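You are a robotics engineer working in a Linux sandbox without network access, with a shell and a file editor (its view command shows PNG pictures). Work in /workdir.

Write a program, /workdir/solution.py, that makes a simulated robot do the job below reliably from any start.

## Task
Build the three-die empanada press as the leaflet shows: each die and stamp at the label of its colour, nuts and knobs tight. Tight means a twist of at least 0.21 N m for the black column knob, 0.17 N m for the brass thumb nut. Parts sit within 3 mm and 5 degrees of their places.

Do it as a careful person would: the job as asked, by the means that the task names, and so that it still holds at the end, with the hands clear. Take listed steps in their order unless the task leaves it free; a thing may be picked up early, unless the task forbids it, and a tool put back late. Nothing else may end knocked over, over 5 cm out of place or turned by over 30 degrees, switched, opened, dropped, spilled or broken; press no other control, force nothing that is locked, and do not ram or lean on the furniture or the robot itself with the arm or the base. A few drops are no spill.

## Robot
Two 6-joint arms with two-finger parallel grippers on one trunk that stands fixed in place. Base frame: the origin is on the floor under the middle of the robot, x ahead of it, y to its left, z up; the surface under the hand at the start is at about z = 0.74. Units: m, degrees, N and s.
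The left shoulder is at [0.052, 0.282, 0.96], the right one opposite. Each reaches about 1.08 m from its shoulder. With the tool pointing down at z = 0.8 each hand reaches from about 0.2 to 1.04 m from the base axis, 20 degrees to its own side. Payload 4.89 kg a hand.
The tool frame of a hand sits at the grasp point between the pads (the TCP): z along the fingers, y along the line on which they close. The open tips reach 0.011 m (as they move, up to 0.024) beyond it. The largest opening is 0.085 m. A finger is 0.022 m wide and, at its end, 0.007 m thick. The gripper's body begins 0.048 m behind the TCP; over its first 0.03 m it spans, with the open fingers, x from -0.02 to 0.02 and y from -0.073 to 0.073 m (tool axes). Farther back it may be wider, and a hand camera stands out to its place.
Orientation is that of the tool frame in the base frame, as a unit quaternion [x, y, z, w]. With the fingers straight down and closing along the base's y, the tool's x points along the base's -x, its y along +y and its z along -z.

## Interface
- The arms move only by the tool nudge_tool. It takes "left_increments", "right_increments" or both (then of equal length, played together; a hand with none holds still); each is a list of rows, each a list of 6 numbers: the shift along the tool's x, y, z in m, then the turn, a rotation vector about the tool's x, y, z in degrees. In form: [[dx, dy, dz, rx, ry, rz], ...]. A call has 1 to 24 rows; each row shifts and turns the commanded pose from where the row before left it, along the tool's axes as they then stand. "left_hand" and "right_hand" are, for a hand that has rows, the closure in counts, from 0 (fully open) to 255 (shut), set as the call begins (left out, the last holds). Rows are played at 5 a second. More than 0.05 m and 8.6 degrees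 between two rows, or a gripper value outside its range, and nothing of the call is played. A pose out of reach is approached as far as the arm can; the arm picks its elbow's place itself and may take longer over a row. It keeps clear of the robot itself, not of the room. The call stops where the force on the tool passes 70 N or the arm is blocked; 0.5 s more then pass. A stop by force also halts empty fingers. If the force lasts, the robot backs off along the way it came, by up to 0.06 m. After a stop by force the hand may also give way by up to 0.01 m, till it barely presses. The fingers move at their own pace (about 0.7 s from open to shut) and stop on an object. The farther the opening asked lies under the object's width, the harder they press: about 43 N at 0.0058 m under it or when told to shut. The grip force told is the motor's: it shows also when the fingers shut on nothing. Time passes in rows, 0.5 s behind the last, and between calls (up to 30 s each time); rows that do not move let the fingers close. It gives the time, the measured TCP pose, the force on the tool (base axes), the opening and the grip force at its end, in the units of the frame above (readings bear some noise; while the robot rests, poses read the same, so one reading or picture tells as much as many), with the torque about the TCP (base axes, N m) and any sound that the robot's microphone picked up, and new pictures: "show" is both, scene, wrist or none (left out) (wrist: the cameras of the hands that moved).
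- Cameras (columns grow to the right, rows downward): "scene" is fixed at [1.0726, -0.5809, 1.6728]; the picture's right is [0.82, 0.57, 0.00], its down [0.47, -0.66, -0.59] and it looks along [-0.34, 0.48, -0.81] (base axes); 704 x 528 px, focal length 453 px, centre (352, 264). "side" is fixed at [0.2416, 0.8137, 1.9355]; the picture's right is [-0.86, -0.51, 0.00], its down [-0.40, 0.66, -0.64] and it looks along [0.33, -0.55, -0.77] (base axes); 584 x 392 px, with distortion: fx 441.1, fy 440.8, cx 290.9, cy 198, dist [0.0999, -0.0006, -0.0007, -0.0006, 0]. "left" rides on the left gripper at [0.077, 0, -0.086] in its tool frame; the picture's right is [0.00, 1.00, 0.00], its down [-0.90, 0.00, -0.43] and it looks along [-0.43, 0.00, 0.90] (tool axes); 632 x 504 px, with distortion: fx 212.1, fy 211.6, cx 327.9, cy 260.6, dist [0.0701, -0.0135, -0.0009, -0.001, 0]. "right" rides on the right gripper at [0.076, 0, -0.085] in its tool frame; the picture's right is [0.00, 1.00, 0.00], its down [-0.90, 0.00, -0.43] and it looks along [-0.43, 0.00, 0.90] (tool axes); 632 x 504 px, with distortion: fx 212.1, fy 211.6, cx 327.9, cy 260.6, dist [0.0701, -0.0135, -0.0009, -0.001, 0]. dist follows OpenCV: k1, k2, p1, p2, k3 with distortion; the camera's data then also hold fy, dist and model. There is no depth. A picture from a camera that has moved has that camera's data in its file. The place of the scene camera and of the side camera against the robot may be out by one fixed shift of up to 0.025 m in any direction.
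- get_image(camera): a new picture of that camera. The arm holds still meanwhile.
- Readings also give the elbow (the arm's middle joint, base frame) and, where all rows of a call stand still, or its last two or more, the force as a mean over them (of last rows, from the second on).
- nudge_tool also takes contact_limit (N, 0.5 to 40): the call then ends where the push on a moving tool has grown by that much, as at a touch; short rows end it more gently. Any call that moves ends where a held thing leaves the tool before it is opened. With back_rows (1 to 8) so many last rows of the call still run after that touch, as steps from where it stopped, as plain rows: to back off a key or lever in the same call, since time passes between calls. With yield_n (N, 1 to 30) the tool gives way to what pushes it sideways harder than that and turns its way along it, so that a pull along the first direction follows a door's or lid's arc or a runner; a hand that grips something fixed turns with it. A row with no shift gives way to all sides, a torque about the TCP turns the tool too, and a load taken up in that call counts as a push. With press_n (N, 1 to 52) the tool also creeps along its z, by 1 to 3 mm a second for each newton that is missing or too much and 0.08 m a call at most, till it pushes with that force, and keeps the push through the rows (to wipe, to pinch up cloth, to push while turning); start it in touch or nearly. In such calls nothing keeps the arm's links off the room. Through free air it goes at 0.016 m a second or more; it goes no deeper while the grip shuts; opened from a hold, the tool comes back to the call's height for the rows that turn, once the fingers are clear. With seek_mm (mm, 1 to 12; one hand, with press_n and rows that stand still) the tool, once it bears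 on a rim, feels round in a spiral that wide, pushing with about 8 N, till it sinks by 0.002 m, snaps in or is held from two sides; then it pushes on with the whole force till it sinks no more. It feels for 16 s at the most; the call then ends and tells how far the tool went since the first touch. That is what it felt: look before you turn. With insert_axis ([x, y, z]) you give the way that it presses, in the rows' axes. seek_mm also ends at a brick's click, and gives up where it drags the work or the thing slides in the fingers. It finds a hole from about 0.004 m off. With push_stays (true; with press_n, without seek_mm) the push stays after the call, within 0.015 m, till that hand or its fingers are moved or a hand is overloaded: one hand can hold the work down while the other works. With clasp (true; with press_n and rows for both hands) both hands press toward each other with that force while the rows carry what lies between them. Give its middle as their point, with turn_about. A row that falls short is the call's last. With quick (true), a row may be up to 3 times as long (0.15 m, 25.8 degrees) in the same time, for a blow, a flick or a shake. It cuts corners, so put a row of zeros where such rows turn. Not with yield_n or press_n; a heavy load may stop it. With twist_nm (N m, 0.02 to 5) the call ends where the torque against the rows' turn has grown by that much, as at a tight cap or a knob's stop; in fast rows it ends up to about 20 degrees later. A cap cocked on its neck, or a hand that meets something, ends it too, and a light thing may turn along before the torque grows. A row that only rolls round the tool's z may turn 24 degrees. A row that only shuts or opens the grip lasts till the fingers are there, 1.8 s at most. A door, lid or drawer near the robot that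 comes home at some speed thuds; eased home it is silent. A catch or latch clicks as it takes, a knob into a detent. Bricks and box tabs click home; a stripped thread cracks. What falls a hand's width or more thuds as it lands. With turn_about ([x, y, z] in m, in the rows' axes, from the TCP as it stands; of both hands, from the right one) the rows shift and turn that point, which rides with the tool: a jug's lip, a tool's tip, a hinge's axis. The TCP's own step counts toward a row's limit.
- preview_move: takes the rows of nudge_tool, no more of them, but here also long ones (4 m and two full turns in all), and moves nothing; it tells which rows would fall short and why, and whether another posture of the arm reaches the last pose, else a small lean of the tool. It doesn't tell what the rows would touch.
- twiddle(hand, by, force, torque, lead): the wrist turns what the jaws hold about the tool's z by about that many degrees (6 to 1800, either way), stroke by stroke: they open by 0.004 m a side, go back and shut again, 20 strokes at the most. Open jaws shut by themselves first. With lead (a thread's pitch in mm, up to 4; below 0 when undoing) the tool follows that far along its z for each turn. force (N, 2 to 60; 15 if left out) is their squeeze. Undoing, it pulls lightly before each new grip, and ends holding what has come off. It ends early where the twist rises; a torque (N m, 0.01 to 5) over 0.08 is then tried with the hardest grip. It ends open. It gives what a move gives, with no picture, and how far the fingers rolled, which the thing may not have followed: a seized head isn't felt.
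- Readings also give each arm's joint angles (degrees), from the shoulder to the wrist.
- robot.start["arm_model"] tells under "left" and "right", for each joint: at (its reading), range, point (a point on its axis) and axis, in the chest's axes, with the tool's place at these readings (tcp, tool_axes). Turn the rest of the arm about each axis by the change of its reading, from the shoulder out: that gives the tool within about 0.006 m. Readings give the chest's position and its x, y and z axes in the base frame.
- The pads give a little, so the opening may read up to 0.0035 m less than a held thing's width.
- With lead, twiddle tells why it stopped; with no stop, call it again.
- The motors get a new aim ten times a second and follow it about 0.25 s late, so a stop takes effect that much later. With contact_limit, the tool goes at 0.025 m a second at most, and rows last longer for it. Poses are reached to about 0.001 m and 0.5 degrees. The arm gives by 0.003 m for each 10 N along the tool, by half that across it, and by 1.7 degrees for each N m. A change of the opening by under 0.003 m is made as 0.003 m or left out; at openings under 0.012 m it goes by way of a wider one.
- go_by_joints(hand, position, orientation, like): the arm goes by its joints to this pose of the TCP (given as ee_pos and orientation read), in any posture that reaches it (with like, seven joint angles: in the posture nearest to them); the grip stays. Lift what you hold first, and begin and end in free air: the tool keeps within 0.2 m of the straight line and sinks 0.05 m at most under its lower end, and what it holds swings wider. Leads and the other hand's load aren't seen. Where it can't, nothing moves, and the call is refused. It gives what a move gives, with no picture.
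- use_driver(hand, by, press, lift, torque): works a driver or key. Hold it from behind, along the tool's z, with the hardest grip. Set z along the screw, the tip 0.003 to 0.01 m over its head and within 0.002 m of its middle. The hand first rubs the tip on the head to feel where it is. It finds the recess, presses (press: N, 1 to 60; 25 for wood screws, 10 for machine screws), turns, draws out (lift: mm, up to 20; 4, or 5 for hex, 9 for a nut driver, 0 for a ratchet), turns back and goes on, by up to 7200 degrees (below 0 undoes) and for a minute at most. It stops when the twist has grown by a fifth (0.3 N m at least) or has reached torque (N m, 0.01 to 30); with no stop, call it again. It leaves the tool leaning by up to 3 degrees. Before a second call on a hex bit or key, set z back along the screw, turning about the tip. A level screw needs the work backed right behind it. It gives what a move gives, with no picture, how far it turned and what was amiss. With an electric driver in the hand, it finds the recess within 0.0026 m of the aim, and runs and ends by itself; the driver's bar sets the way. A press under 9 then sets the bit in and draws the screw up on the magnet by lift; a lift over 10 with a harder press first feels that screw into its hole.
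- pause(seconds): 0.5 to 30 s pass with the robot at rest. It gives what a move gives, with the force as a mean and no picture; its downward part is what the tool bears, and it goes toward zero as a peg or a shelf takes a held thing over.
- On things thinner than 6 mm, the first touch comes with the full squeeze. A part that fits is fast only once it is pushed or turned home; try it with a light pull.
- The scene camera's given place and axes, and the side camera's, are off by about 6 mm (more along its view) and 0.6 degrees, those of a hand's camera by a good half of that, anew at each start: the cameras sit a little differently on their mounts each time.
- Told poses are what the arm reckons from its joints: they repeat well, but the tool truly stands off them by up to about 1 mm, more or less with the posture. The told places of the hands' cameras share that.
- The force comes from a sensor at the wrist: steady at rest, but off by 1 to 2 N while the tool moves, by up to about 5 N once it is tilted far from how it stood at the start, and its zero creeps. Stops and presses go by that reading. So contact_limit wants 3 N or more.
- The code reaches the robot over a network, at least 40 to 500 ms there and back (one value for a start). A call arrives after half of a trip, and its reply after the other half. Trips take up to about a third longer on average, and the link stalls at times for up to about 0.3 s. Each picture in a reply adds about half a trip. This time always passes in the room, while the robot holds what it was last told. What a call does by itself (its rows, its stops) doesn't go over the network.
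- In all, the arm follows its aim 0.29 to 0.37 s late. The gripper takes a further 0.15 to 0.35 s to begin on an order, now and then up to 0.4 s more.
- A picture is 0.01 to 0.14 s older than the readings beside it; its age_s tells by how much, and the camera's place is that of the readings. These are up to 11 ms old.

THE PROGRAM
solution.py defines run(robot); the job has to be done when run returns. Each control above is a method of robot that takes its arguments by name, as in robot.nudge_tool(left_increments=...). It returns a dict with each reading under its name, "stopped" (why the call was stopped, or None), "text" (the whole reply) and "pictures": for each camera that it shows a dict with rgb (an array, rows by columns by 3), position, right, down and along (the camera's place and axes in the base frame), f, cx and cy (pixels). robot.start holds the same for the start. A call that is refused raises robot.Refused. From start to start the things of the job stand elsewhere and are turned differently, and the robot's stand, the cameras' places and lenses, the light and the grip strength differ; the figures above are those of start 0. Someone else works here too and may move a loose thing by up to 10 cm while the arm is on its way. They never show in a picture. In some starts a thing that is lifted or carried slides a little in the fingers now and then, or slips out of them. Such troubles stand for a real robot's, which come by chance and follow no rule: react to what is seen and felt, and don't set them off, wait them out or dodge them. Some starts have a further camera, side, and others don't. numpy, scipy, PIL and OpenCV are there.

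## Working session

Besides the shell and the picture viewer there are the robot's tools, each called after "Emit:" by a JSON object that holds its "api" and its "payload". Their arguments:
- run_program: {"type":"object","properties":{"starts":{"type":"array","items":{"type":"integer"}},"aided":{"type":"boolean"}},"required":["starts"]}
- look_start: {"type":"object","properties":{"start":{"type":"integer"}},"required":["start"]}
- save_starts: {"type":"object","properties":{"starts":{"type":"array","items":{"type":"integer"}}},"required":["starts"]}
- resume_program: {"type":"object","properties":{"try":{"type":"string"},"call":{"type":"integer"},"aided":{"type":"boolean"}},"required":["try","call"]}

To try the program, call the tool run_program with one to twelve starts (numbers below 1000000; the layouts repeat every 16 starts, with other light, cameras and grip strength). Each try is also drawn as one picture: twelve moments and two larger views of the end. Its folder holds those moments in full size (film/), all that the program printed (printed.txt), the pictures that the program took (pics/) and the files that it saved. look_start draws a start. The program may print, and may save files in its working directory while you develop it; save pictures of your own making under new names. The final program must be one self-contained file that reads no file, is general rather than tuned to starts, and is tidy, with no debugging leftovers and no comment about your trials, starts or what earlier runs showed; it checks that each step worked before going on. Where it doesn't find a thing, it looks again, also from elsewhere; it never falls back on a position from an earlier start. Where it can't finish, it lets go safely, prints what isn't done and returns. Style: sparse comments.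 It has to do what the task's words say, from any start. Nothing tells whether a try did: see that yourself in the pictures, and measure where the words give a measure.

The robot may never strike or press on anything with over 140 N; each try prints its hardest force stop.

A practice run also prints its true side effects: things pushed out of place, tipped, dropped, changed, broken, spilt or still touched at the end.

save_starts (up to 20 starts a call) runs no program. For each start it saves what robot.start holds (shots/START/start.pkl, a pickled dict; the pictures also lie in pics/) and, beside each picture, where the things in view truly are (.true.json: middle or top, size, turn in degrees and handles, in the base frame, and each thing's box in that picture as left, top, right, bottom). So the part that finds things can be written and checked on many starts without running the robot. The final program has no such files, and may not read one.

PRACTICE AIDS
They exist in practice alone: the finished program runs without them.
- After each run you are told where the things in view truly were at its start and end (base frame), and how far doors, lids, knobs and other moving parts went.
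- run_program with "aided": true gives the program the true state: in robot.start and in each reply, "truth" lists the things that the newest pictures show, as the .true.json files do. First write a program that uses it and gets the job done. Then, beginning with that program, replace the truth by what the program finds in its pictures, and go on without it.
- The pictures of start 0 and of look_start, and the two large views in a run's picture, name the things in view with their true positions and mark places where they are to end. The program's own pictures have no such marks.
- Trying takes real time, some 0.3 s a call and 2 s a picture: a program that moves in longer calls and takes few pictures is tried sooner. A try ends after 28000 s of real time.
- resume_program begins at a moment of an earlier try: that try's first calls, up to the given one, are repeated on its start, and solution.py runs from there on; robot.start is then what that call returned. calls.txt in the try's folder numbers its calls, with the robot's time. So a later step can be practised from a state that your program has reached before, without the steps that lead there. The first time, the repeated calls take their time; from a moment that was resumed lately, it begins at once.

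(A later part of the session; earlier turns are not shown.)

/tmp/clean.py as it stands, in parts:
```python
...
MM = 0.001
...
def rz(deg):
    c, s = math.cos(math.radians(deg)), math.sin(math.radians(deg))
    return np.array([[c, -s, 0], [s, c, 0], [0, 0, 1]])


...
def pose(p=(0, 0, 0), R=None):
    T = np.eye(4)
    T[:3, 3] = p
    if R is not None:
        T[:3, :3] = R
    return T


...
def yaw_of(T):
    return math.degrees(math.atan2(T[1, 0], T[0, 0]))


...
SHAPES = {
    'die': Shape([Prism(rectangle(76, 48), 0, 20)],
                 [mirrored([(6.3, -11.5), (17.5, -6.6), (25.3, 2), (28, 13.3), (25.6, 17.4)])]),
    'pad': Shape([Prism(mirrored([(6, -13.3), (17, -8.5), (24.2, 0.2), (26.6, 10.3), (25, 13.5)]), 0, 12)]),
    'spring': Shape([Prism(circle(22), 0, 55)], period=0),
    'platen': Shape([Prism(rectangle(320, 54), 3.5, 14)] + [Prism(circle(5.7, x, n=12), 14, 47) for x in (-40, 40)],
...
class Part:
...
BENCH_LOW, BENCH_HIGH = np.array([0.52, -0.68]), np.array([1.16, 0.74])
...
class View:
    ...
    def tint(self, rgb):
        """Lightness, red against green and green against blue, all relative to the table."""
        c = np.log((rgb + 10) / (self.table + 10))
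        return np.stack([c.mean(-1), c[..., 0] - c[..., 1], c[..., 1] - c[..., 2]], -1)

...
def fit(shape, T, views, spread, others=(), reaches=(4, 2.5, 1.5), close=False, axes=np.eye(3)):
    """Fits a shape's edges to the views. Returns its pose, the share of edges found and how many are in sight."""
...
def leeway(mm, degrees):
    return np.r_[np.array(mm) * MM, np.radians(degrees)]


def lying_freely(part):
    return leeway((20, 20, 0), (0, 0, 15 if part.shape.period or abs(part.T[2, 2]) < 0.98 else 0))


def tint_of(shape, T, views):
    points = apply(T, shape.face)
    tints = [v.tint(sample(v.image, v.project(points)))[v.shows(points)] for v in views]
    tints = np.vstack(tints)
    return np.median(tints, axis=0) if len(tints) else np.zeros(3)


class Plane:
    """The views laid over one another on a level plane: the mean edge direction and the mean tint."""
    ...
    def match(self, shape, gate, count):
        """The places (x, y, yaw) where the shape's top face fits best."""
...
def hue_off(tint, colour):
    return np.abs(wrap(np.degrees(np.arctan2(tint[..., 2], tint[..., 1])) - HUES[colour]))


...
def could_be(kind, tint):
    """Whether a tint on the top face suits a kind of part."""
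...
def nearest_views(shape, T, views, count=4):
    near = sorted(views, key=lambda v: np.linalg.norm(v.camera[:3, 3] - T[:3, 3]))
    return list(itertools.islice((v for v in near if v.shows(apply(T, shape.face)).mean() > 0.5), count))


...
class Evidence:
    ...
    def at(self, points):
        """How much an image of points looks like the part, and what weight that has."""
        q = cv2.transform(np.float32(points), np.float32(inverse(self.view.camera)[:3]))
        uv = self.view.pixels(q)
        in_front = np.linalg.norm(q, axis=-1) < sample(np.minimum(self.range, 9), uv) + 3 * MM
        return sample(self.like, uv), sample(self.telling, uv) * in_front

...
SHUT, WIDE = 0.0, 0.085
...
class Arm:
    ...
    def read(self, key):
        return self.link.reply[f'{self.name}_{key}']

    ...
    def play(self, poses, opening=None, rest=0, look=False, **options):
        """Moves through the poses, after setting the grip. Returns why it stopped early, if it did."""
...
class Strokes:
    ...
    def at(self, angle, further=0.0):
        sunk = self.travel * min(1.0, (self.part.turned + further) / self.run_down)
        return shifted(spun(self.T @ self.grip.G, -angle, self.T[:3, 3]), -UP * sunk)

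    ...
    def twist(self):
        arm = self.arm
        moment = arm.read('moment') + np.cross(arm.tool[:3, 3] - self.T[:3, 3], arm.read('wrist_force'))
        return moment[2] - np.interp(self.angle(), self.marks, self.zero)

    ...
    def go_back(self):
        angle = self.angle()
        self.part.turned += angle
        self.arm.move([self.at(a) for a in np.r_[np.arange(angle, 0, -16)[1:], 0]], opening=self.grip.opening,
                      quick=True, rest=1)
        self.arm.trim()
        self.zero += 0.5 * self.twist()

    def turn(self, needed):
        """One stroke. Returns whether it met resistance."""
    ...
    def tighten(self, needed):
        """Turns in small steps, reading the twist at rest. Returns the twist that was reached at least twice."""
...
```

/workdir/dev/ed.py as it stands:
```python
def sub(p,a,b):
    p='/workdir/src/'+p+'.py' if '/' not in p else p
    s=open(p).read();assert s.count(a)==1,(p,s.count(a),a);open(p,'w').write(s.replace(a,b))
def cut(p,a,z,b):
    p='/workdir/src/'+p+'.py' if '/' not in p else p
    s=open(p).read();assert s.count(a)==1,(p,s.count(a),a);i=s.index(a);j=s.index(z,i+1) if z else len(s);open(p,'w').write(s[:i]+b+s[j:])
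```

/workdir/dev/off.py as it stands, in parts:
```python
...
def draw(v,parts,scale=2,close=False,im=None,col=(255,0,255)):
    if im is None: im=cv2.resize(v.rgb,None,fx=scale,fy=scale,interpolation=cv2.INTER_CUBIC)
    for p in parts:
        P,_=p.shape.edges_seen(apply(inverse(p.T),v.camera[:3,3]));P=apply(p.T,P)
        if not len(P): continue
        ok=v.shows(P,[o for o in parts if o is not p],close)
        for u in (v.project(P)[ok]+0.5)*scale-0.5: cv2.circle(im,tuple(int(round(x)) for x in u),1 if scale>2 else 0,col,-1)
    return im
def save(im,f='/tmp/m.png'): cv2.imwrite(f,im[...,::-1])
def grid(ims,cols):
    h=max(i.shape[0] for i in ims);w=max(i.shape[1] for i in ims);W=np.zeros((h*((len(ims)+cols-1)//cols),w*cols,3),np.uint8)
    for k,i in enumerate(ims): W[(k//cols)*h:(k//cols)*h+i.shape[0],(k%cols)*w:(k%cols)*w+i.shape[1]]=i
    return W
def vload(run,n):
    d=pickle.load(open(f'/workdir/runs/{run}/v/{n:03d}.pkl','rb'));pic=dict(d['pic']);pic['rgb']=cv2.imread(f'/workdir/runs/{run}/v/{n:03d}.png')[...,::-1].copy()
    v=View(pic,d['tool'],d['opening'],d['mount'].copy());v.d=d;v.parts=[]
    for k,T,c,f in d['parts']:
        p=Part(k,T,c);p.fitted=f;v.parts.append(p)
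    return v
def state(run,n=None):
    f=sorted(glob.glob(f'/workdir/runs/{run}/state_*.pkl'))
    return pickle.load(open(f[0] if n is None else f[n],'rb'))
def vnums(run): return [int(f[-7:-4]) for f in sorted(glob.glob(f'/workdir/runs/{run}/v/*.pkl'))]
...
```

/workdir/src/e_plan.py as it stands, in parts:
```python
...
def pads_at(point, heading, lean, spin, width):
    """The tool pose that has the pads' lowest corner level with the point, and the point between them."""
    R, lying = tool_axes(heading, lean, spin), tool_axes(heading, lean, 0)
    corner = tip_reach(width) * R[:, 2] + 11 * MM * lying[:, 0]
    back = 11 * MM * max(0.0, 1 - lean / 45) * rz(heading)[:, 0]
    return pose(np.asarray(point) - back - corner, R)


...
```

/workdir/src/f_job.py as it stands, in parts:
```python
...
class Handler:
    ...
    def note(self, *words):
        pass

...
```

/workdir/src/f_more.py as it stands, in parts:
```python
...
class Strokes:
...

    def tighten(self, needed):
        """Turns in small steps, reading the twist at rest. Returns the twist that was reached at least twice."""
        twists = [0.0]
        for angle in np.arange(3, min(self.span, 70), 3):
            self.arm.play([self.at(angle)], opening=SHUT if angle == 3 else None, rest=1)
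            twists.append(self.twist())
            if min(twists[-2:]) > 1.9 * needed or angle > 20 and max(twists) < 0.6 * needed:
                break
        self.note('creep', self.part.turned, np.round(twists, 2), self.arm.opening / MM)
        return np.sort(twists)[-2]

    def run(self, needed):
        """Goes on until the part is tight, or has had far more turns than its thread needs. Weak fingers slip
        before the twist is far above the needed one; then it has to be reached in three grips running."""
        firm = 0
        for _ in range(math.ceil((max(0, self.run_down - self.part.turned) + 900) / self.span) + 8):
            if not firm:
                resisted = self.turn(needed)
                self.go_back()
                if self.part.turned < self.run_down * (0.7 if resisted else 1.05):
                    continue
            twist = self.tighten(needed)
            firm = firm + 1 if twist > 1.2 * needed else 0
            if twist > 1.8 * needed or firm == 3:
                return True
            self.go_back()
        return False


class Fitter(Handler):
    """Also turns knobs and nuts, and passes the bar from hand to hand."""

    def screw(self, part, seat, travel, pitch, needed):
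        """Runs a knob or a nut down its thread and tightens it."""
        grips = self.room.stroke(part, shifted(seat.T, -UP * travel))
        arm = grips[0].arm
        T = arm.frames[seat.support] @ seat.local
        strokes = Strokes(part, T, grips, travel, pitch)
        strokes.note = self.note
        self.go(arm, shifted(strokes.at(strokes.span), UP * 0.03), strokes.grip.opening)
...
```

View /tmp/m.png

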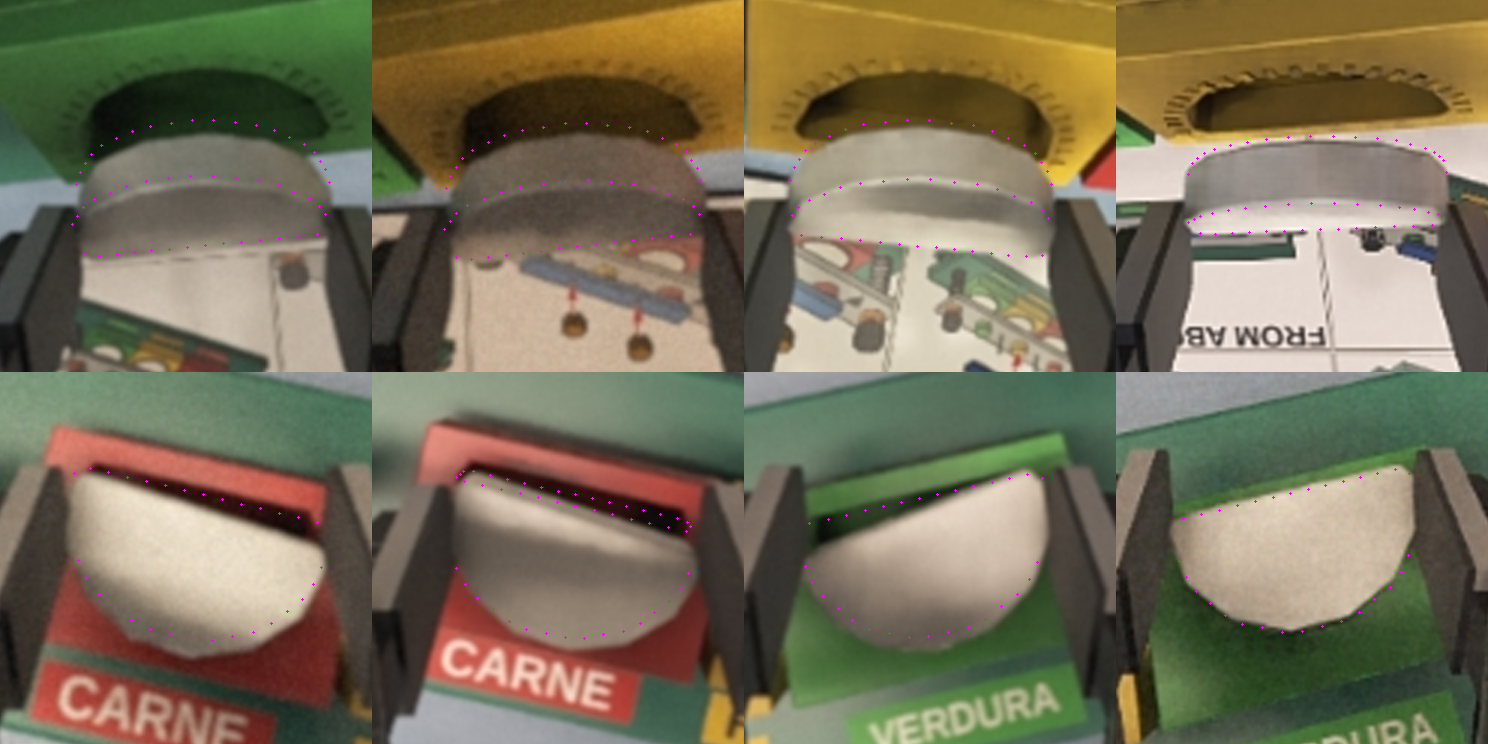

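```bash
cd /workdir; for s in 48 49 50 51 52 53 54 55 56 57 58 59; do echo "== $s"; grep -E "TROUBLE|identify|neighbour| right [a-z]+ .*(left|right) |missing|creep" runs/027_start$s/log.txt | grep -v plan | cut -c1-150; done
```

```text
== 48
207 688 creep 2213.86 [0 0.41 0.39 0.46 0.41] 30.00
268 895 creep 2160.84 [0 0.02 -0.02 -0.03 0.06 0.05 0.07 0.05] 29.70
294 938 creep 2298.40 [0 0.22 0.17 0.18 0.12 0.12 0.07 0.08 0.02 0.13 0.24 0.28 0.32 0.32 0.27 0.27 0.3 0.31 0.28 0.23 0.24 0.23 0.2 0.14] 31.60
313 965 creep 2367.17 [0 0.43 0.34 0.29 0.3 0.27 0.2 0.19 0.19 0.18 0.13 0.04 0.07 0.03 0.24 0.44 0.37 0.43 0.42] 30.80
449 1390 creep 2305.50 [0 -0.03 -0.03 0.08 0.13 0.08 0.05 0.19 0.12 0.16 0.18 0.26 0.24 0.27 0.25 0.2 0.13 0.1 0.21 0.12 0.09 0.01 -0.05 -0.07] 23.50
473 1424 creep 2374.47 [0 0.15 0.19 0.16 0.07 -0.06 -0.04 -0.03 -0.11 -0.09 0.21 0.29 0.18 0.23 0.23 0.27 0.25 0.25 0.15 0.13 0.12 0.07 0.01 -0.03] 24
497 1458 creep 2443.70 [0 0.24 0.21 0.2 0.13 0.04 -0.04 -0.01 0 -0.01 0.04 0.21 0.19 0.22 0.31 0.25 0.26 0.26 0.23 0.18 0.13 0.16 0.08 -0.02] 24.40
582 1701 creep 2297.36 [0 -0.05 -0.12 0.09 0.23 0.21 0.28 0.29 0.11 0.16 0.17 0.12 0.15 0.13 0.07 0.05 -0.07 -0.04 -0.1 0.04 0.26 0.34 0.3 0.21] 24.10
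606 1735 creep 2365.50 [0 0.04 -0.04 -0.06 -0.04 0.15 0.24 0.3 0.24 0.26 0.24 0.18 0.21 0.12 0.1 0.1 -0.01 -0 -0.06 -0.06 -0.1 0.24 0.28 0.22] 24.10
630 1769 creep 2433.68 [0 0.1 -0 0.03 -0.01 -0.1 0.25 0.31 0.27 0.29 0.32 0.22 0.18 0.12 0.14 0.13 0.08 0.06 -0.02 -0.08 -0.03 0.04 0.29 0.36] 23.50
== 49
54 184 neighbour spring 0.34
63 219 identify spring [938.2 285.4 767.7] 5 1.61 [938.7 285.1 739.2] 0.90
258 790 creep 2156.49 [0 0.23 0.24 0.25 0.36 0.37 0.48 0.46] 30.50
340 1020 creep 2160.24 [0 0.07 0.14 0.1 0.11 0.14 0.13 0.21 0.14 0.2 0.22 0.19 0.23 0.19 0.23 0.17 0.2 0.23 0.23 0.22 0.23 0.23 0.24 0.26] 29.70
360 1047 creep 2253.41 [0 0.19 0.15 0.19 0.1 0.09 0.08 0.05 0.09 0.27 0.28 0.3 0.28 0.37 0.38 0.38 0.43 0.43] 29.70
527 1523 creep 2352.27 [0 0.1 0.29 0.24 0.19 0.23 0.28 0.19 0.18 0.17 0.02 0.09 0.06 -0.01 -0.04 -0.07 -0.13 0.08 0.21 0.26 0.34 0.26 0.27 0.22] 24.90
551 1553 creep 2420.65 [0 -0.07 -0.02 0.23 0.26 0.33 0.18 0.27 0.25 0.12 0.21 0.07 0.12 0.09 0.04 0.05 -0.01 -0.09 0.01 0.31 0.32 0.34 0.29 0.25] 24.4
624 1774 creep 2302.62 [0 0.29 0.35 0.32] 24.10
== 50
227 694 creep 2175.32 [0 0.16 0.18 0.25 0.29 0.35 0.39 0.41 0.45] 29.90
302 923 creep 2207.36 [0 -0.02 -0.02 -0.01 0.03 0.07 0.01 0.04] 29.60
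328 962 creep 2324.19 [0 0.09 0.12 0.09 0.12 0.1 0.14 0.15 0.18 0.18 0.22 0.22 0.25 0.28 0.23 0.28 0.26 0.22 0.19 0.2 0.21 0.13 0.12 0.08] 30.90
346 986 creep 2393.37 [0 0.23 0.21 0.18 0.19 0.14 0.14 0.03 0.07 0.03 0.09 0.17 0.29 0.32 0.35 0.37 0.43 0.41] 30.30
396 1157 identify green stamp [839.3 -167.6 759.9] 5 1.58 [817.5 -184.8 749.7] 78.31
396 1157 right green stamp 78.31 right 0.00 3.31 [850 -200 754.1] 90.00
411 1216 identify green stamp [829.7 -197.9 752.9] 5 1.62 [854.1 -199.2 747.9] 74.77
411 1216 right green stamp 74.77 right 0.00 22.27 [850 -200 739.9] 0.00
428 1278 identify green stamp [849.5 -200.3 756.9] 5 1.71 [849.5 -200.5 740] 0.75
548 1622 creep 2296.04 [0 -0.05 -0.1 0.08 0.24 0.27 0.3 0.23 0.21 0.2 0.19 0.18 0.14 0.08 0.11 0.04 0 -0.05 -0.06 0.21 0.37 0.3 0.3 0.26] 24.50
555 1633 creep 2364.51 [0 0.01 -0.01 -0.08 0.12 0.33 0.34] 23.50
638 1887 creep 2687.95 [0 0.21 0.16 0.15 0.17 0.11 0.09 0.01 -0.04 0.17 0.26 0.35 0.31 0.32 0.32] 24.50
== 51
43 172 identify green die [1072 232.7 749.4] 3 1.82 [1072 232.7 739] 0.16
43 172 right green die 0.00 left 0.12 52.50 [700 250 739.4] 0.00
59 247 identify green die [700.6 250.7 749.4] 5 1.77 [700.7 250.8 739.2] 0.33
227 726 creep 2130.13 [0 0.03 0.04 0.02 0.05 0.04 0.03 0.09] 31.20
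232 736 creep 2183.03 [0 0.43 0.47] 31.70
293 930 creep 2128.18 [0 0.02 0.04 0.05 0.03 0.03 0.04 0] 29.60
319 965 creep 2237.65 [0 0.18 0.14 0.15 0.19 0.18 0.17 0.23 0.28 0.22 0.2 0.18 0.14 0.07 0.05 -0.08 0.2 0.24 0.26 0.32 0.4 0.35 0.36 0.41] 29.60
448 1352 creep 2049.96 [0 0.02 0.06 0.04 0.02 0.11 0.15 0.19 0.2 0.17 0.23 0.25 0.34 0.3 0.35 0.4] 23.10
516 1551 creep 2113.51 [0 0.14 0.09 0.04 0.02 -0.16 0.2 0.35 0.32 0.38 0.4] 23.10
== 52
100 274 TROUBLE pad 3 the pad slipped out of the left hand
108 308 identify pad [675.7 509.5 746] 5 1.60 [676.4 509.3 739.3] 0.25
112 321 TROUBLE pad 3 the left arm was stopped: stopped in row 1 (left hand): the held thing left the tool; the commanded pose is now the measured one
120 355 identify pad [703.1 493.7 746] 5 1.66 [703.3 493.9 739.6] 0.37
257 767 creep 2116.56 [0 0.38 0.26 0.19 0.05 -0.02 -0.12 0.08 0.56 0.49] 29.60
334 980 creep 2184.66 [0 0.22 0.2 0.22 0.27 0.26 0.23 0.25 0.31 0.3 0.4 0.32 0.41 0.41] 29.60
471 1397 creep 2248.76 [0 0.36 0.56] 23.20
545 1619 creep 2287.27 [0 0 -0.07 0.01 0.17 0.35 0.43] 23.20
== 53
24 74 missing {'bar': 1}
27 112 missing {'bar': 1}
31 130 missing {'bar': 1}
35 150 missing {'bar': 1}
64 256 identify green die [798.7 154.8 749.8] 5 1.86 [799 154.6 739.7] 0.20
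238 789 creep 2129.22 [0 0.07 0.03 0.05 0.05 0.07 0.04 0.05] 29.50
248 806 creep 2210.33 [0 0.17 0.12 -0.07 -0.09 0.27 0.46 0.55] 29.50
309 1005 creep 2126.20 [0 0.02 0.08 0.07 0.07 0.06 0.1 0.08] 29.50
335 1044 creep 2230.54 [0 0.09 0.09 -0.11 0.07 0.18 0.15 0.18 0.19 0.23 0.18 0.19 0.2 0.21 0.24 0.25 0.32 0.25 0.27 0.34 0.33 0.32 0.37 0.42] 29.50
346 1060 creep 2298.77 [0 0.29 0.27 0.22 0.16 0.12 0.05 -0.11 0.35 0.41 0.47] 29.50
404 1245 identify bar [805.4 -49.9 744.8] 5 1.82 [805.1 -50.2 739.9] 0.08
469 1470 creep 2131.14 [0 0.45 0.35] 24.70
536 1678 creep 2116.76 [0 0.19 0.16 0.14 0.09 0.02 -0.05 -0.14 0.11 0.33 0.39] 23.30
== 54
227 709 creep 2160.88 [0 0.06 0.12 0.14 0.15 0.2 0.25 0.3 0.38 0.44 0.51] 29.60
309 937 creep 2161.80 [0 0.11 0.14 0.14 0.18 0.15 0.19 0.16 0.18 0.17 0.15 0.18 0.25 0.21 0.29 0.15 0.16 0.08 0.05 0 -0.01 -0.08 0.2 0.25] 29.60
328 963 creep 2230.01 [0 0.14 0.12 0.07 0.02 -0.05 -0.06 -0.05 0.11 0.3 0.28 0.26 0.29 0.36 0.3 0.39 0.32 0.43 0.5] 30.40
347 1027 TROUBLE stamp 1 the red stamp slipped out of the left hand
357 1069 identify red stamp [702.9 -78.9 760.7] 5 1.62 [679.3 -91.5 748] 74.63
357 1069 right red stamp 74.63 right 0.00 22.13 [700 -80 740.7] 0.00
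372 1129 identify red stamp [701.5 -80.1 757.7] 5 1.68 [701.4 -80 740.5] 0.87
415 1282 TROUBLE bar the bar does not sit in the fingers as it should
428 1330 identify bar [789.6 11.5 745.7] 5 1.89 [789.8 11.5 740.8] 0.08
458 1426 TROUBLE nut 1 the nut slipped out of the left hand
467 1465 identify nut [688.3 -241 750.2] 5 1.66 [689 -242.4 759.6] 179.42
467 1465 right nut 179.42 right 0.97 44.59 [700 -230 752.1] 90.00
483 1525 identify nut [690.7 -224.6 750.2] 5 1.61 [699.8 -230.8 752.9] 91.60
483 1525 right nut 91.60 left 0.39 39.10 [700 -230 740.8] 0.00
502 1601 identify nut [701.5 -230.3 750.2] 5 1.71 [701.5 -230.8 740.6] 0.43
579 1815 creep 1902.63 [0 0.08 0.11 0.12 0.04 0.09 0.07 0.11 0.12 0.1 0.12 0.13 0.14 0.08 0.1 0.09 0.11 0.1 0.13 0.09 0.11 0.07 0.07 0.12] 23.20
605 1855 creep 2083.53 [0 0.08 0.1 0.12 0.11 0.08 0.07 0.07 0.09 0.14 0.13 0.07 0.1 0.1 0.13 0.13 0.15 0.19 0.15 0.2 0.16 0.15 0.16 0.15] 23.20
624 1884 creep 2193.67 [0 0.29 0.28 0.2 0.19 0.29 0.17 0.13 0.17 0.09 0.08 0.02 -0.02 -0.05 0.06 0.33 0.38] 23.60
716 2131 creep 2207.80 [0 0.12 0.06 0.09 0.1 0.11 0.11 0.09 0.07 0.07 0.11 0.07 0.1 0.09 0.07 0.1 0.01 0.11 0.12 0.04 0.09 0.06 0.05 0.04] 23.20
742 2170 creep 2372.38 [0 0.2 0.25 0.22 0.19 0.11 0.18 0.06 -0.01 -0.03 -0.09 -0.06 0.2 0.3 0.28 0.3 0.13 0.28 0.2 0.17 0.15 0.05 0.08 0.06] 24.80
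766 2202 creep 2441.07 [0 0.23 0.24 0.25 0.26 0.24 0.12 0.16 0.04 0.02 0.03 -0.05 -0.04 0.02 0.31 0.37 0.3 0.3 0.3 0.29 0.13 0.18 0.14 0.04] 24.80
== 55
206 604 creep 1431.88 [0 0.03 0.05 0.02 0.05 0.08 0.02 0.08] 32.00
232 640 creep 1544.86 [0 0.04 0.08 0.06 0.12 0.09 0.13 0.03 -0.01 -0 0.09 0.02 0.05 0.06 0.01 0.04 0.02 0.02 0.03 -0.02 0.03 0.03 0.05 0.02] 29.60
242 658 creep 1709.25 [0 -0 0.04 -0.01 0.01 0.05 0 0] 31.60
252 677 creep 1819.86 [0 0.01 -0.05 0.01 0.04 0.01 0.07 -0.01] 29.60
262 695 creep 1933.35 [0 0.05 0.02 0 0.05 0.03 0.05 0.01] 32.00
272 714 creep 2066.38 [0 0.04 0.07 0.07 0.05 0.04 0.07 0.05] 32.00
283 733 creep 2174.80 [0 0.08 0.15 0.16 0.22 0.28 0.26 0.53 0.51] 29.90
302 801 identify knob [825.6 -367.4 750.6] 5 1.66 [825.3 -367.7 740.2] 0.13
358 991 creep 2128.33 [0 0.04 0.05 0.05 0.04 0.04 0.06 -0.02] 31.30
377 1016 creep 2174.21 [0 0.23 0.26 0.32 0.36 0.29 0.27 0.23 0.19 0.17 0.06 -0.07 -0.04 0.37 0.39 0.53 0.59] 29.60
445    ! the right tool went since the first touch: [0.0006, -0.0011, -0.0032] | stopped in row 2 (right hand): it sank and bears again, or is held fr
492 1380 creep 2040.34 [0 0.21 0.35 0.45] 23.50
553 1575 creep 2048.99 [0 0.21 0.23 0.3 0.39 0.33] 24.50
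== 56
46 193 identify green die [1018 482.9 749.8] 5 1.86 [1018 482.9 740] 0.10
58 234 TROUBLE die 3 the green die slipped out of the left hand
68 274 identify green die [879.3 363.4 749.8] 5 1.91 [879.6 363 759.9] 179.88
68 274 right green die 179.88 left 0.12 44.89 [700 430 777.8] 90.00
85 344 identify green die [703.9 430.2 773.8] 5 1.77 [679.9 430.3 778] 89.93
85 344 right green die 89.93 left 0.12 44.93 [670 430 739.8] 0.00
102 415 identify green die [670 430 749.8] 5 1.78 [670.1 429.7 759.9] 179.98
102 415 right green die 179.98 left 0.12 45.01 [670 430 777.8] 90.00
119 483 identify green die [671.9 428.7 766.8] 5 1.62 [650.9 429.2 778.1] 89.88
119 483 right green die 89.88 left 0.12 44.88 [670 430 739.8] 0.00
136 555 identify green die [669.5 430.2 749.8] 5 1.76 [669.5 429.8 739.8] 0.14
168 653 TROUBLE pad 1 the pad slipped out of the left hand
177 693 identify pad [722.1 522.7 745.8] 5 1.52 [722.5 522.6 739.4] 0.22
335 1216 creep 2168.21 [0 0.02 0.21 0.32 0.36 0.44 0.45] 29.50
404 1426 creep 1460.82 [0 0.02 -0 0.02 -0.03 0.06 0.02 0.01] 31.20
414 1445 creep 1548.37 [0 0.05 0.02 0.06 0.06 0.02 0.04 0.08] 31.90
424 1464 creep 1632.18 [0 0.02 0.05 0.02 0.04 0.03 0.05 0.05] 31.70
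434 1484 creep 1715.04 [0 0.04 -0.02 0.03 0.03 0.06 0.02 0] 31.70
444 1504 creep 1819.59 [0 0.04 0.04 0.04 0.05 0.06 0.01 0.01] 31.70
454 1524 creep 1915.40 [0 0.01 0.02 -0.02 -0.01 -0 0.04 -0.02] 31.70
464 1544 creep 2014.27 [0 0.02 0.05 0.05 0.03 0.08 0.02 0.04] 31.20
474 1564 creep 2105.16 [0 0.02 0.05 0.02 0.05 0.06 0.01 0.03] 31.70
500 1605 creep 2170.44 [0 0.32 0.28 0.36 0.38 0.32 0.32 0.26 0.26 0.24 0.25 0.17 0.21 0.12 0.08 0.1 0.09 0.03 0.17 0.38 0.33 0.33 0.35 0.33] 31.20
508 1619 creep 2238.64 [0 0.05 0.01 0.07 0.25 0.3 0.42 0.43] 30.70
543 1740 TROUBLE stamp 2 the yellow stamp slipped out of the left hand
553 1784 identify yellow stamp [788.7 -236.4 756.8] 5 1.71 [788.8 -236.8 739.7] 0.48
664 2150 creep 2281.57 [0 0.06 0.03 0.01 -0.07 0.01 0.08 0.13 0.12 0.09 0.15 0.18 0.22 0.28 0.27 0.29 0.29 0.24 0.19 0.22 0.23 0.18 0.16 0.07] 24.70
688 2186 creep 2350.51 [0 0.27 0.25 0.18 0.16 0.21 0.16 0.17 0.15 0.09 0.04 0.06 0.05 0.02 -0.04 -0.04 0.18 0.31 0.3 0.28 0.26 0.18 0.13 0.11] 24.70
712 2223 creep 2419.52 [0 0.07 0.27 0.16 0.24 0.27 0.22 0.22 0.17 0.16 0.13 0.08 0.03 0.06 0.03 -0 -0.07 0.21 0.28 0.28 0.25 0.22 0.21 0.19] 24.70
790 2466 creep 2176.60 [0 0.31 0.24 0.19 0.2 0.12 0.1 0.13 0.16 0.05 0.04 0.03 -0.01 0.03 0.03 0.29 0.31 0.31 0.26 0.31 0.19 0.2 0.15 0.12] 24.70
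== 57
75 276 identify yellow die [714.2 238 749.6] 5 1.78 [714.5 238.4 739.2] 0.16
130 452 TROUBLE pad 3 the pad has slid too far in the fingers
142 499 identify pad [819.7 -49.7 745.6] 5 1.70 [819.4 -49.6 739.9] 0.44
254 884 creep 2174.32 [0 0.39 0.43 0.51] 31.70
308 1063 creep 1498.22 [0 0.01 0.06 0.02 0.08 0.07 0.08 0.04] 31.70
318 1084 creep 1646.25 [0 0.06 0.05 0.03 0.12 0.07 0.07 0.04] 29.90
330 1117 creep 1954.86 [0 -0.03 -0 -0.04 0.04 0.11 0.08 0.02] 30.70
340 1138 creep 2102.49 [0 -0.03 -0 0.06 0.11 0.09 0.05 0.07] 29.90
366 1178 creep 2181.63 [0 0.09 0.08 0.05 0.05 0.11 0.12 0.17 0.18 0.16 0.17 0.18 0.2 0.2 0.17 0.22 0.2 0.25 0.23 0.3 0.29 0.13 0.24 0.31] 30.70
374 1190 creep 2249.67 [0 0.23 0.14 0.22 0.08 0.26 0.44 0.41] 29.60
492 1603 creep 2273.94 [0 0.14 0.51 0.61] 23.10
588 1860 creep 1771.50 [0 0.04 0.08 0.08 0.14 0.1 0.14 0.19 0.2 0.22 0.12 0.22 0.14 0.24 0.21 0.2 0.23 0.23 0.09 0.13 0.23 0.16 0.09 0.18] 23.90
612 1895 creep 1840.36 [0 0.05 0.09 -0 0.11 0.15 0.24 0.12 0.14 0.15 0.15 0.17 0.12 0.19 0.15 0.16 0.18 0.1 0.16 0.09 0.11 0.11 0.1 0.2] 24.70
638 1936 creep 1998.88 [0 -0.04 -0.01 -0.02 -0.03 0.06 0.1 0.11 0.09 0.16 0.19 0.1 0.13 0.11 0.07 0.07 0.1 0.08 0.03 0.1 0.12 0.1 0.05 -0.03] 23.10
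660 1972 creep 2134.28 [0 0.07 0.02 0.03 0.11 0.09 0.18 0.17 0.12 0.07 0.18 0.13 0.18 0.13 0.27 0.25 0.36 0.31 0.35 0.41] 23.10
== 58
215 731 creep 2127.30 [0 0.03 0.03 0 -0 -0.03 -0.03 -0.01] 31.60
220 741 creep 2175.80 [0 0.53 0.48] 32.00
280 945 creep 2127.24 [0 0.03 0.05 0.03 0.05 0.05 0.05 0.06] 30.80
299 976 creep 2204.47 [0 0.14 0.2 0.18 0.18 0.2 0.29 0.21 0.27 0.3 0.24 0.27 0.35 0.31 0.35 0.48 0.49] 30.00
415 1345 creep 1791.04 [0 0.03 0.05 0.06 0.08 0.07 0.04 0.07] 24.10
426 1377 creep 2165.03 [0 -0.02 0.13 0.4 0.38] 23.10
485 1587 creep 2217.54 [0 0.37 0.44] 23.70
== 59
63 200 TROUBLE pad 1 the fingers missed the pad
72 237 identify pad [921.5 449 745.8] 5 1.70 [922.3 448.7 739] 0.58
220 697 creep 2158.73 [0 0.02 0.07 -0.04 0.01 0.04 0.1 -0.05] 30.80
227 711 creep 2254.17 [0 0.57 0.37 0.46 0.41] 32.00
301 943 creep 2149.57 [0 0.29 0.24 0.15 0.14 0.08 -0.14 0.11 0.51 0.75] 29.60
438 1388 creep 2249.02 [0 0.49 0.44] 24.40
519 1606 creep 1767.97 [0 0.03 0.09 0.11 0.16 0.08 0.11 0.14 0.09 0.07 0.08 0.04 0.06 0.03 0.11 -0.09 -0.11 -0.13 -0.02 -0.07 -0.1 -0.03 0.02 0.02] 23
549 1659 creep 2149.10 [0 0.05 0.06 0.02 0.13 0.05 0.04 0.13 0.09 0.14 -0.04 0.02 -0 -0.03 -0.06 -0.06 -0.06 -0.06 -0.08 -0.05 -0.03 -0.01 0.08 0.02] 
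557 1679 creep 2369.90 [0 0.3 0.54 0.48] 23.70
```

```bash
cd /workdir; cat > /tmp/st.py <<'EOF'
import glob,re,numpy as np
rows=[]
for f in sorted(glob.glob('/workdir/runs/02[67]_*/log.txt')):
    ff=0
    for l in open(f):
        m=re.match(r'\d+ \d+ grasp .*\] ([\d.]+) ([\d.]+)',l)
        if m: ff=float(m[2])
        m=re.match(r'(\d+) \d+ creep ([\d.]+) \[(.*?)\] ([\d.]+)',l)
        if m:
            t=np.array(m[3].split(),float);need=0.21 if float(m[4])>27 else 0.17
            p2=np.sort(t)[-2];drop=(np.maximum.accumulate(t)-t).max()
            if len(t)>=23 and p2>0.9*need: rows.append((need,float(m[2]),p2/need,drop/need,ff,f.split('/')[-2][9:]))
for need in (0.17,0.21):
    print(need,' | '.join('%d p%.1f d%.1f F%d'%r[1:5] for r in sorted(rows) if r[0]==need))
EOF
python3 /tmp/st.py
```

```text
0.17 1771 p1.4 d0.9 F44 | 1840 p1.2 d0.9 F44 | 1998 p0.9 d1.3 F44 | 2083 p1.1 d0.4 F26 | 2176 p1.8 d1.9 F20 | 2213 p1.5 d2.4 F22 | 2235 p1.6 d1.5 F25 | 2281 p1.7 d1.3 F21 | 2296 p1.8 d2.1 F23 | 2297 p1.8 d2.3 F23 | 2305 p1.5 d2.0 F23 | 2305 p1.7 d3.0 F25 | 2350 p1.8 d1.8 F21 | 2352 p1.7 d2.5 F24 | 2365 p1.6 d2.4 F23 | 2372 p1.8 d2.0 F25 | 2374 p1.6 d1.9 F23 | 2419 p1.6 d2.0 F21 | 2420 p1.9 d2.5 F24 | 2433 p1.9 d2.4 F23 | 2441 p1.8 d1.9 F25 | 2443 p1.5 d1.9 F23
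0.21 2107 p1.0 d0.6 F44 | 2155 p1.2 d0.6 F31 | 2157 p1.2 d0.8 F37 | 2160 p1.1 d0.3 F25 | 2161 p1.2 d1.8 F25 | 2170 p1.8 d1.7 F20 | 2181 p1.4 d0.8 F44 | 2230 p1.8 d1.0 F39 | 2232 p1.2 d1.3 F25 | 2237 p1.9 d1.7 F42 | 2298 p1.5 d1.0 F23 | 2324 p1.3 d1.0 F23
```

```bash
cd /workdir; cat > /tmp/e.py <<'EOF'
exec(open('/workdir/dev/ed.py').read())
cut('f_more',"    def tighten(self, needed):","\n\nclass Fitter",'''    def tighten(self, needed):
        """Turns in small steps, reading the twist at rest. Returns 2 where it got far above the needed one,
        1 where it got above it and the fingers then slipped round the corners, as weak ones do, or else 0."""
        shares = [0.0]
        for angle in np.arange(3, min(self.span, 70), 3):
            self.arm.play([self.at(angle)], opening=SHUT if angle == 3 else None, rest=1)
            shares.append(self.twist() / needed)
            if shares[-1] > 2.4 or min(shares[-2:]) > 1.9 or angle > 20 and max(shares) < 0.6:
                break
        self.note('creep', self.part.turned, np.round(np.array(shares) * needed, 2), self.arm.opening / MM)
        twice, slump = np.sort(shares)[-2], (np.maximum.accumulate(shares) - shares).max()
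        return 2 if shares[-1] > 2.4 or twice > 1.8 else int(twice > 1.2 and slump > 1.3)

    def run(self, needed):
        """Goes on until the part has proved tight in grip after grip, or has had far more turns than it needs."""
        proof = 0
        for _ in range(math.ceil((max(0, self.run_down - self.part.turned) + 900) / self.span) + 8):
            if not proof:
                resisted = self.turn(needed)
                self.go_back()
                if self.part.turned < self.run_down * (0.7 if resisted else 1.05):
                    continue
            more = self.tighten(needed)
            proof = proof + more if more else 0
            if proof >= 3:
                return True
            self.go_back()
        return False
''')
sub('e_plan',"    back = 11 * MM * max(0.0, 1 - lean / 45) * rz(heading)[:, 0]","    back = 11 * MM * max(0.0, 1 - lean / 45) ** 2 * rz(heading)[:, 0]")
EOF
python3 /tmp/e.py; cat > /tmp/p.py <<'EOF'
exec(open('/workdir/dev/off.py').read())
run='027_start53';st=state(run,0)
ns=[n for n in vnums(run) if n<=st['n']];V=[vload(run,n) for n in ns]
for v in V: v.mount=[a['mount'] for a in st['arms']][v.d['arm']=='right']
shape=SHAPES['bar'];T=pose([0.805,-0.05,st['table']],rz(-108))
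near=nearest_views(shape,T,V)
f=fit(shape,T,near,lying_freely(Part('bar',T)));t=tint_of(shape,f[0],near);print(f[1:],t,hue_off(t,'blue'),could_be('bar',t))
plane=Plane(V,st['table']+shape.top,BENCH_LOW,BENCH_HIGH)
c=((T[:2,3]-BENCH_LOW)/Plane.CELL).astype(int);print(plane.tint[c[1],c[0]],could_be('bar',plane.tint[c[1]-4:c[1]+5,c[0]-4:c[0]+5]).mean())
save(grid([v.rgb[::2,::2] for v in near],4))
import collections
for r in sorted(glob.glob('/workdir/runs/02[67]_*')):
    run=r.split('/')[-1];st=state(run,0);b=[p for p in st['parts'] if p['kind']=='bar']
    if not b: continue
    V=[vload(run,n) for n in vnums(run) if n<=st['n']]
    near=nearest_views(shape,b[0]['T'],V);t=tint_of(shape,b[0]['T'],near);print(run[9:],t.round(2),'off %.0f'%hue_off(t,'blue'),'vivid %.2f'%np.hypot(*t[1:]),near[0].table.round())
EOF
python3 /tmp/p.py
```

```text
(0.4705670447897229, 354) [-0.34608912 -0.18632424 -0.3421532 ] 9.428894 True
[-0.2926594  -0.14650552 -0.32238793] 1.0
32 [-0.33 -0.26 -0.38] off 3 vivid 0.46 [134. 139. 127.]
33 [-0.39 -0.24 -0.35] off 3 vivid 0.43 [166. 179. 195.]
34 [-0.33 -0.13 -0.25] off 11 vivid 0.28 [174. 178. 179.]
35 [-0.27 -0.14 -0.27] off 10 vivid 0.31 [160. 169. 174.]
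36 [-0.35 -0.13 -0.31] off 15 vivid 0.34 [134. 137. 142.]
37 [-0.32 -0.18 -0.33] off 9 vivid 0.38 [128. 133. 141.]
38 [-0.22 -0.1  -0.21] off 13 vivid 0.23 [140. 149. 158.]Traceback (most recent call last):
  File "/tmp/p.py", line 15, in <module>
    V=[vload(run,n) for n in vnums(run) if n<=st['n']]
       ~~~~~^^^^^^^
  File "<string>", line 34, in vload
FileNotFoundError: [Errno 2] No such file or directory: '/workdir/runs/026_start39/v/000.pkl'
```

View /tmp/m.png

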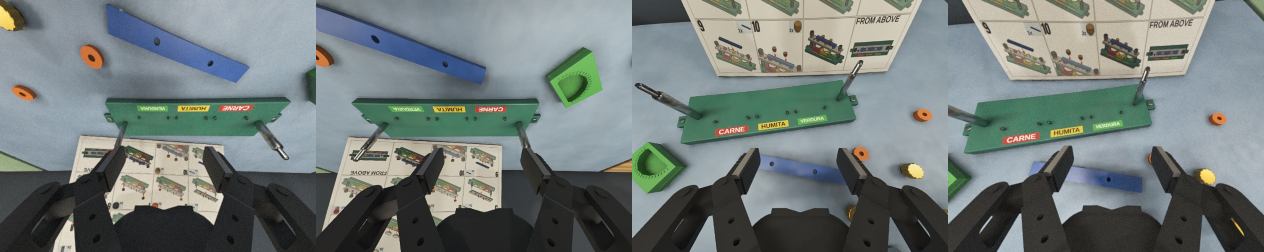

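```bash
cd /workdir; grep -E " cal | rough " runs/027_start53/log.txt; cat > /tmp/p.py <<'EOF'
exec(open('/workdir/dev/off.py').read())
run='027_start53';st=state(run,0)
ns=[n for n in vnums(run) if n<=st['n']];V=[vload(run,n) for n in ns]
for v in V: v.mount=[a['mount'] for a in st['arms']][v.d['arm']=='right']
shape=SHAPES['bar'];T=pose([0.805,-0.05,st['table']],rz(-108))
near=nearest_views(shape,T,V,7);P=Part('bar',T)
for v in near:
    f=fit(shape,T,[v],lying_freely(P));print(v.d['arm'],(f[0][:3,3]*1000).round(1),round(yaw_of(f[0]),1),f[1:])
for k in (2,3,4,5,7): 
    f=fit(shape,T,near[:k],lying_freely(P));g=fit(shape,T,near[:k],leeway((20,20,3),(0,0,15)));print(k,f[1:],g[1:],(g[0][:3,3]*1000).round(1))
P.T=fit(shape,T,near[:4],lying_freely(P))[0]
save(grid([draw(v,[P],2)[:700:1,150:1100] for v in near[:2]],2))
EOF
python3 /tmp/p.py
```

```text
12 36 rough [929.8 -19.3 741.1] -0.94
14 44 cal left [930.4 -19.3 740.2] -89.96 [-1.5 1.5 2.5] [0.01 -0.26 0.06]
22 66 rough [931 -22.4 740.8] -1.25
24 74 cal right [931.8 -22.4 739.5] -90.10 [0.3 3.9 4.6] [0.16 -0.08 -0.44]
right [805.9 -49.9 739.8] -108.1 (0.9005765638071312, 115)
left [804.9 -47.2 739.8] -107.9 (0.9281432353840581, 106)
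left [804.5 -47.3 739.8] -107.9 (0.9387656326978635, 59)
right [805.9 -49.8 739.8] -108.2 (0.8327908693283971, 74)
right [805.7 -49.8 739.8] -108.1 (0.8694062832065227, 77)
right [805.6 -49.9 739.8] -108.1 (0.9035088817386854, 120)
left [804.6 -47.  739.8] -107.9 (0.9096477263156288, 129)
2 (0.5022712077093451, 221) (0.5381521934112151, 221) [805.9 -49.6 736. ]
3 (0.5339438691512973, 280) (0.5532600101813919, 280) [805.2 -48.5 738. ]
4 (0.4705670447897229, 354) (0.5422025792127679, 354) [805.4 -49.1 737.3]
5 (0.5239931596186699, 431) (0.5917271828471664, 431) [805.2 -48.9 737.9]
7 (0.5664486186201576, 680) (0.6473151160890054, 680) [805.3 -48.8 737.9]
```

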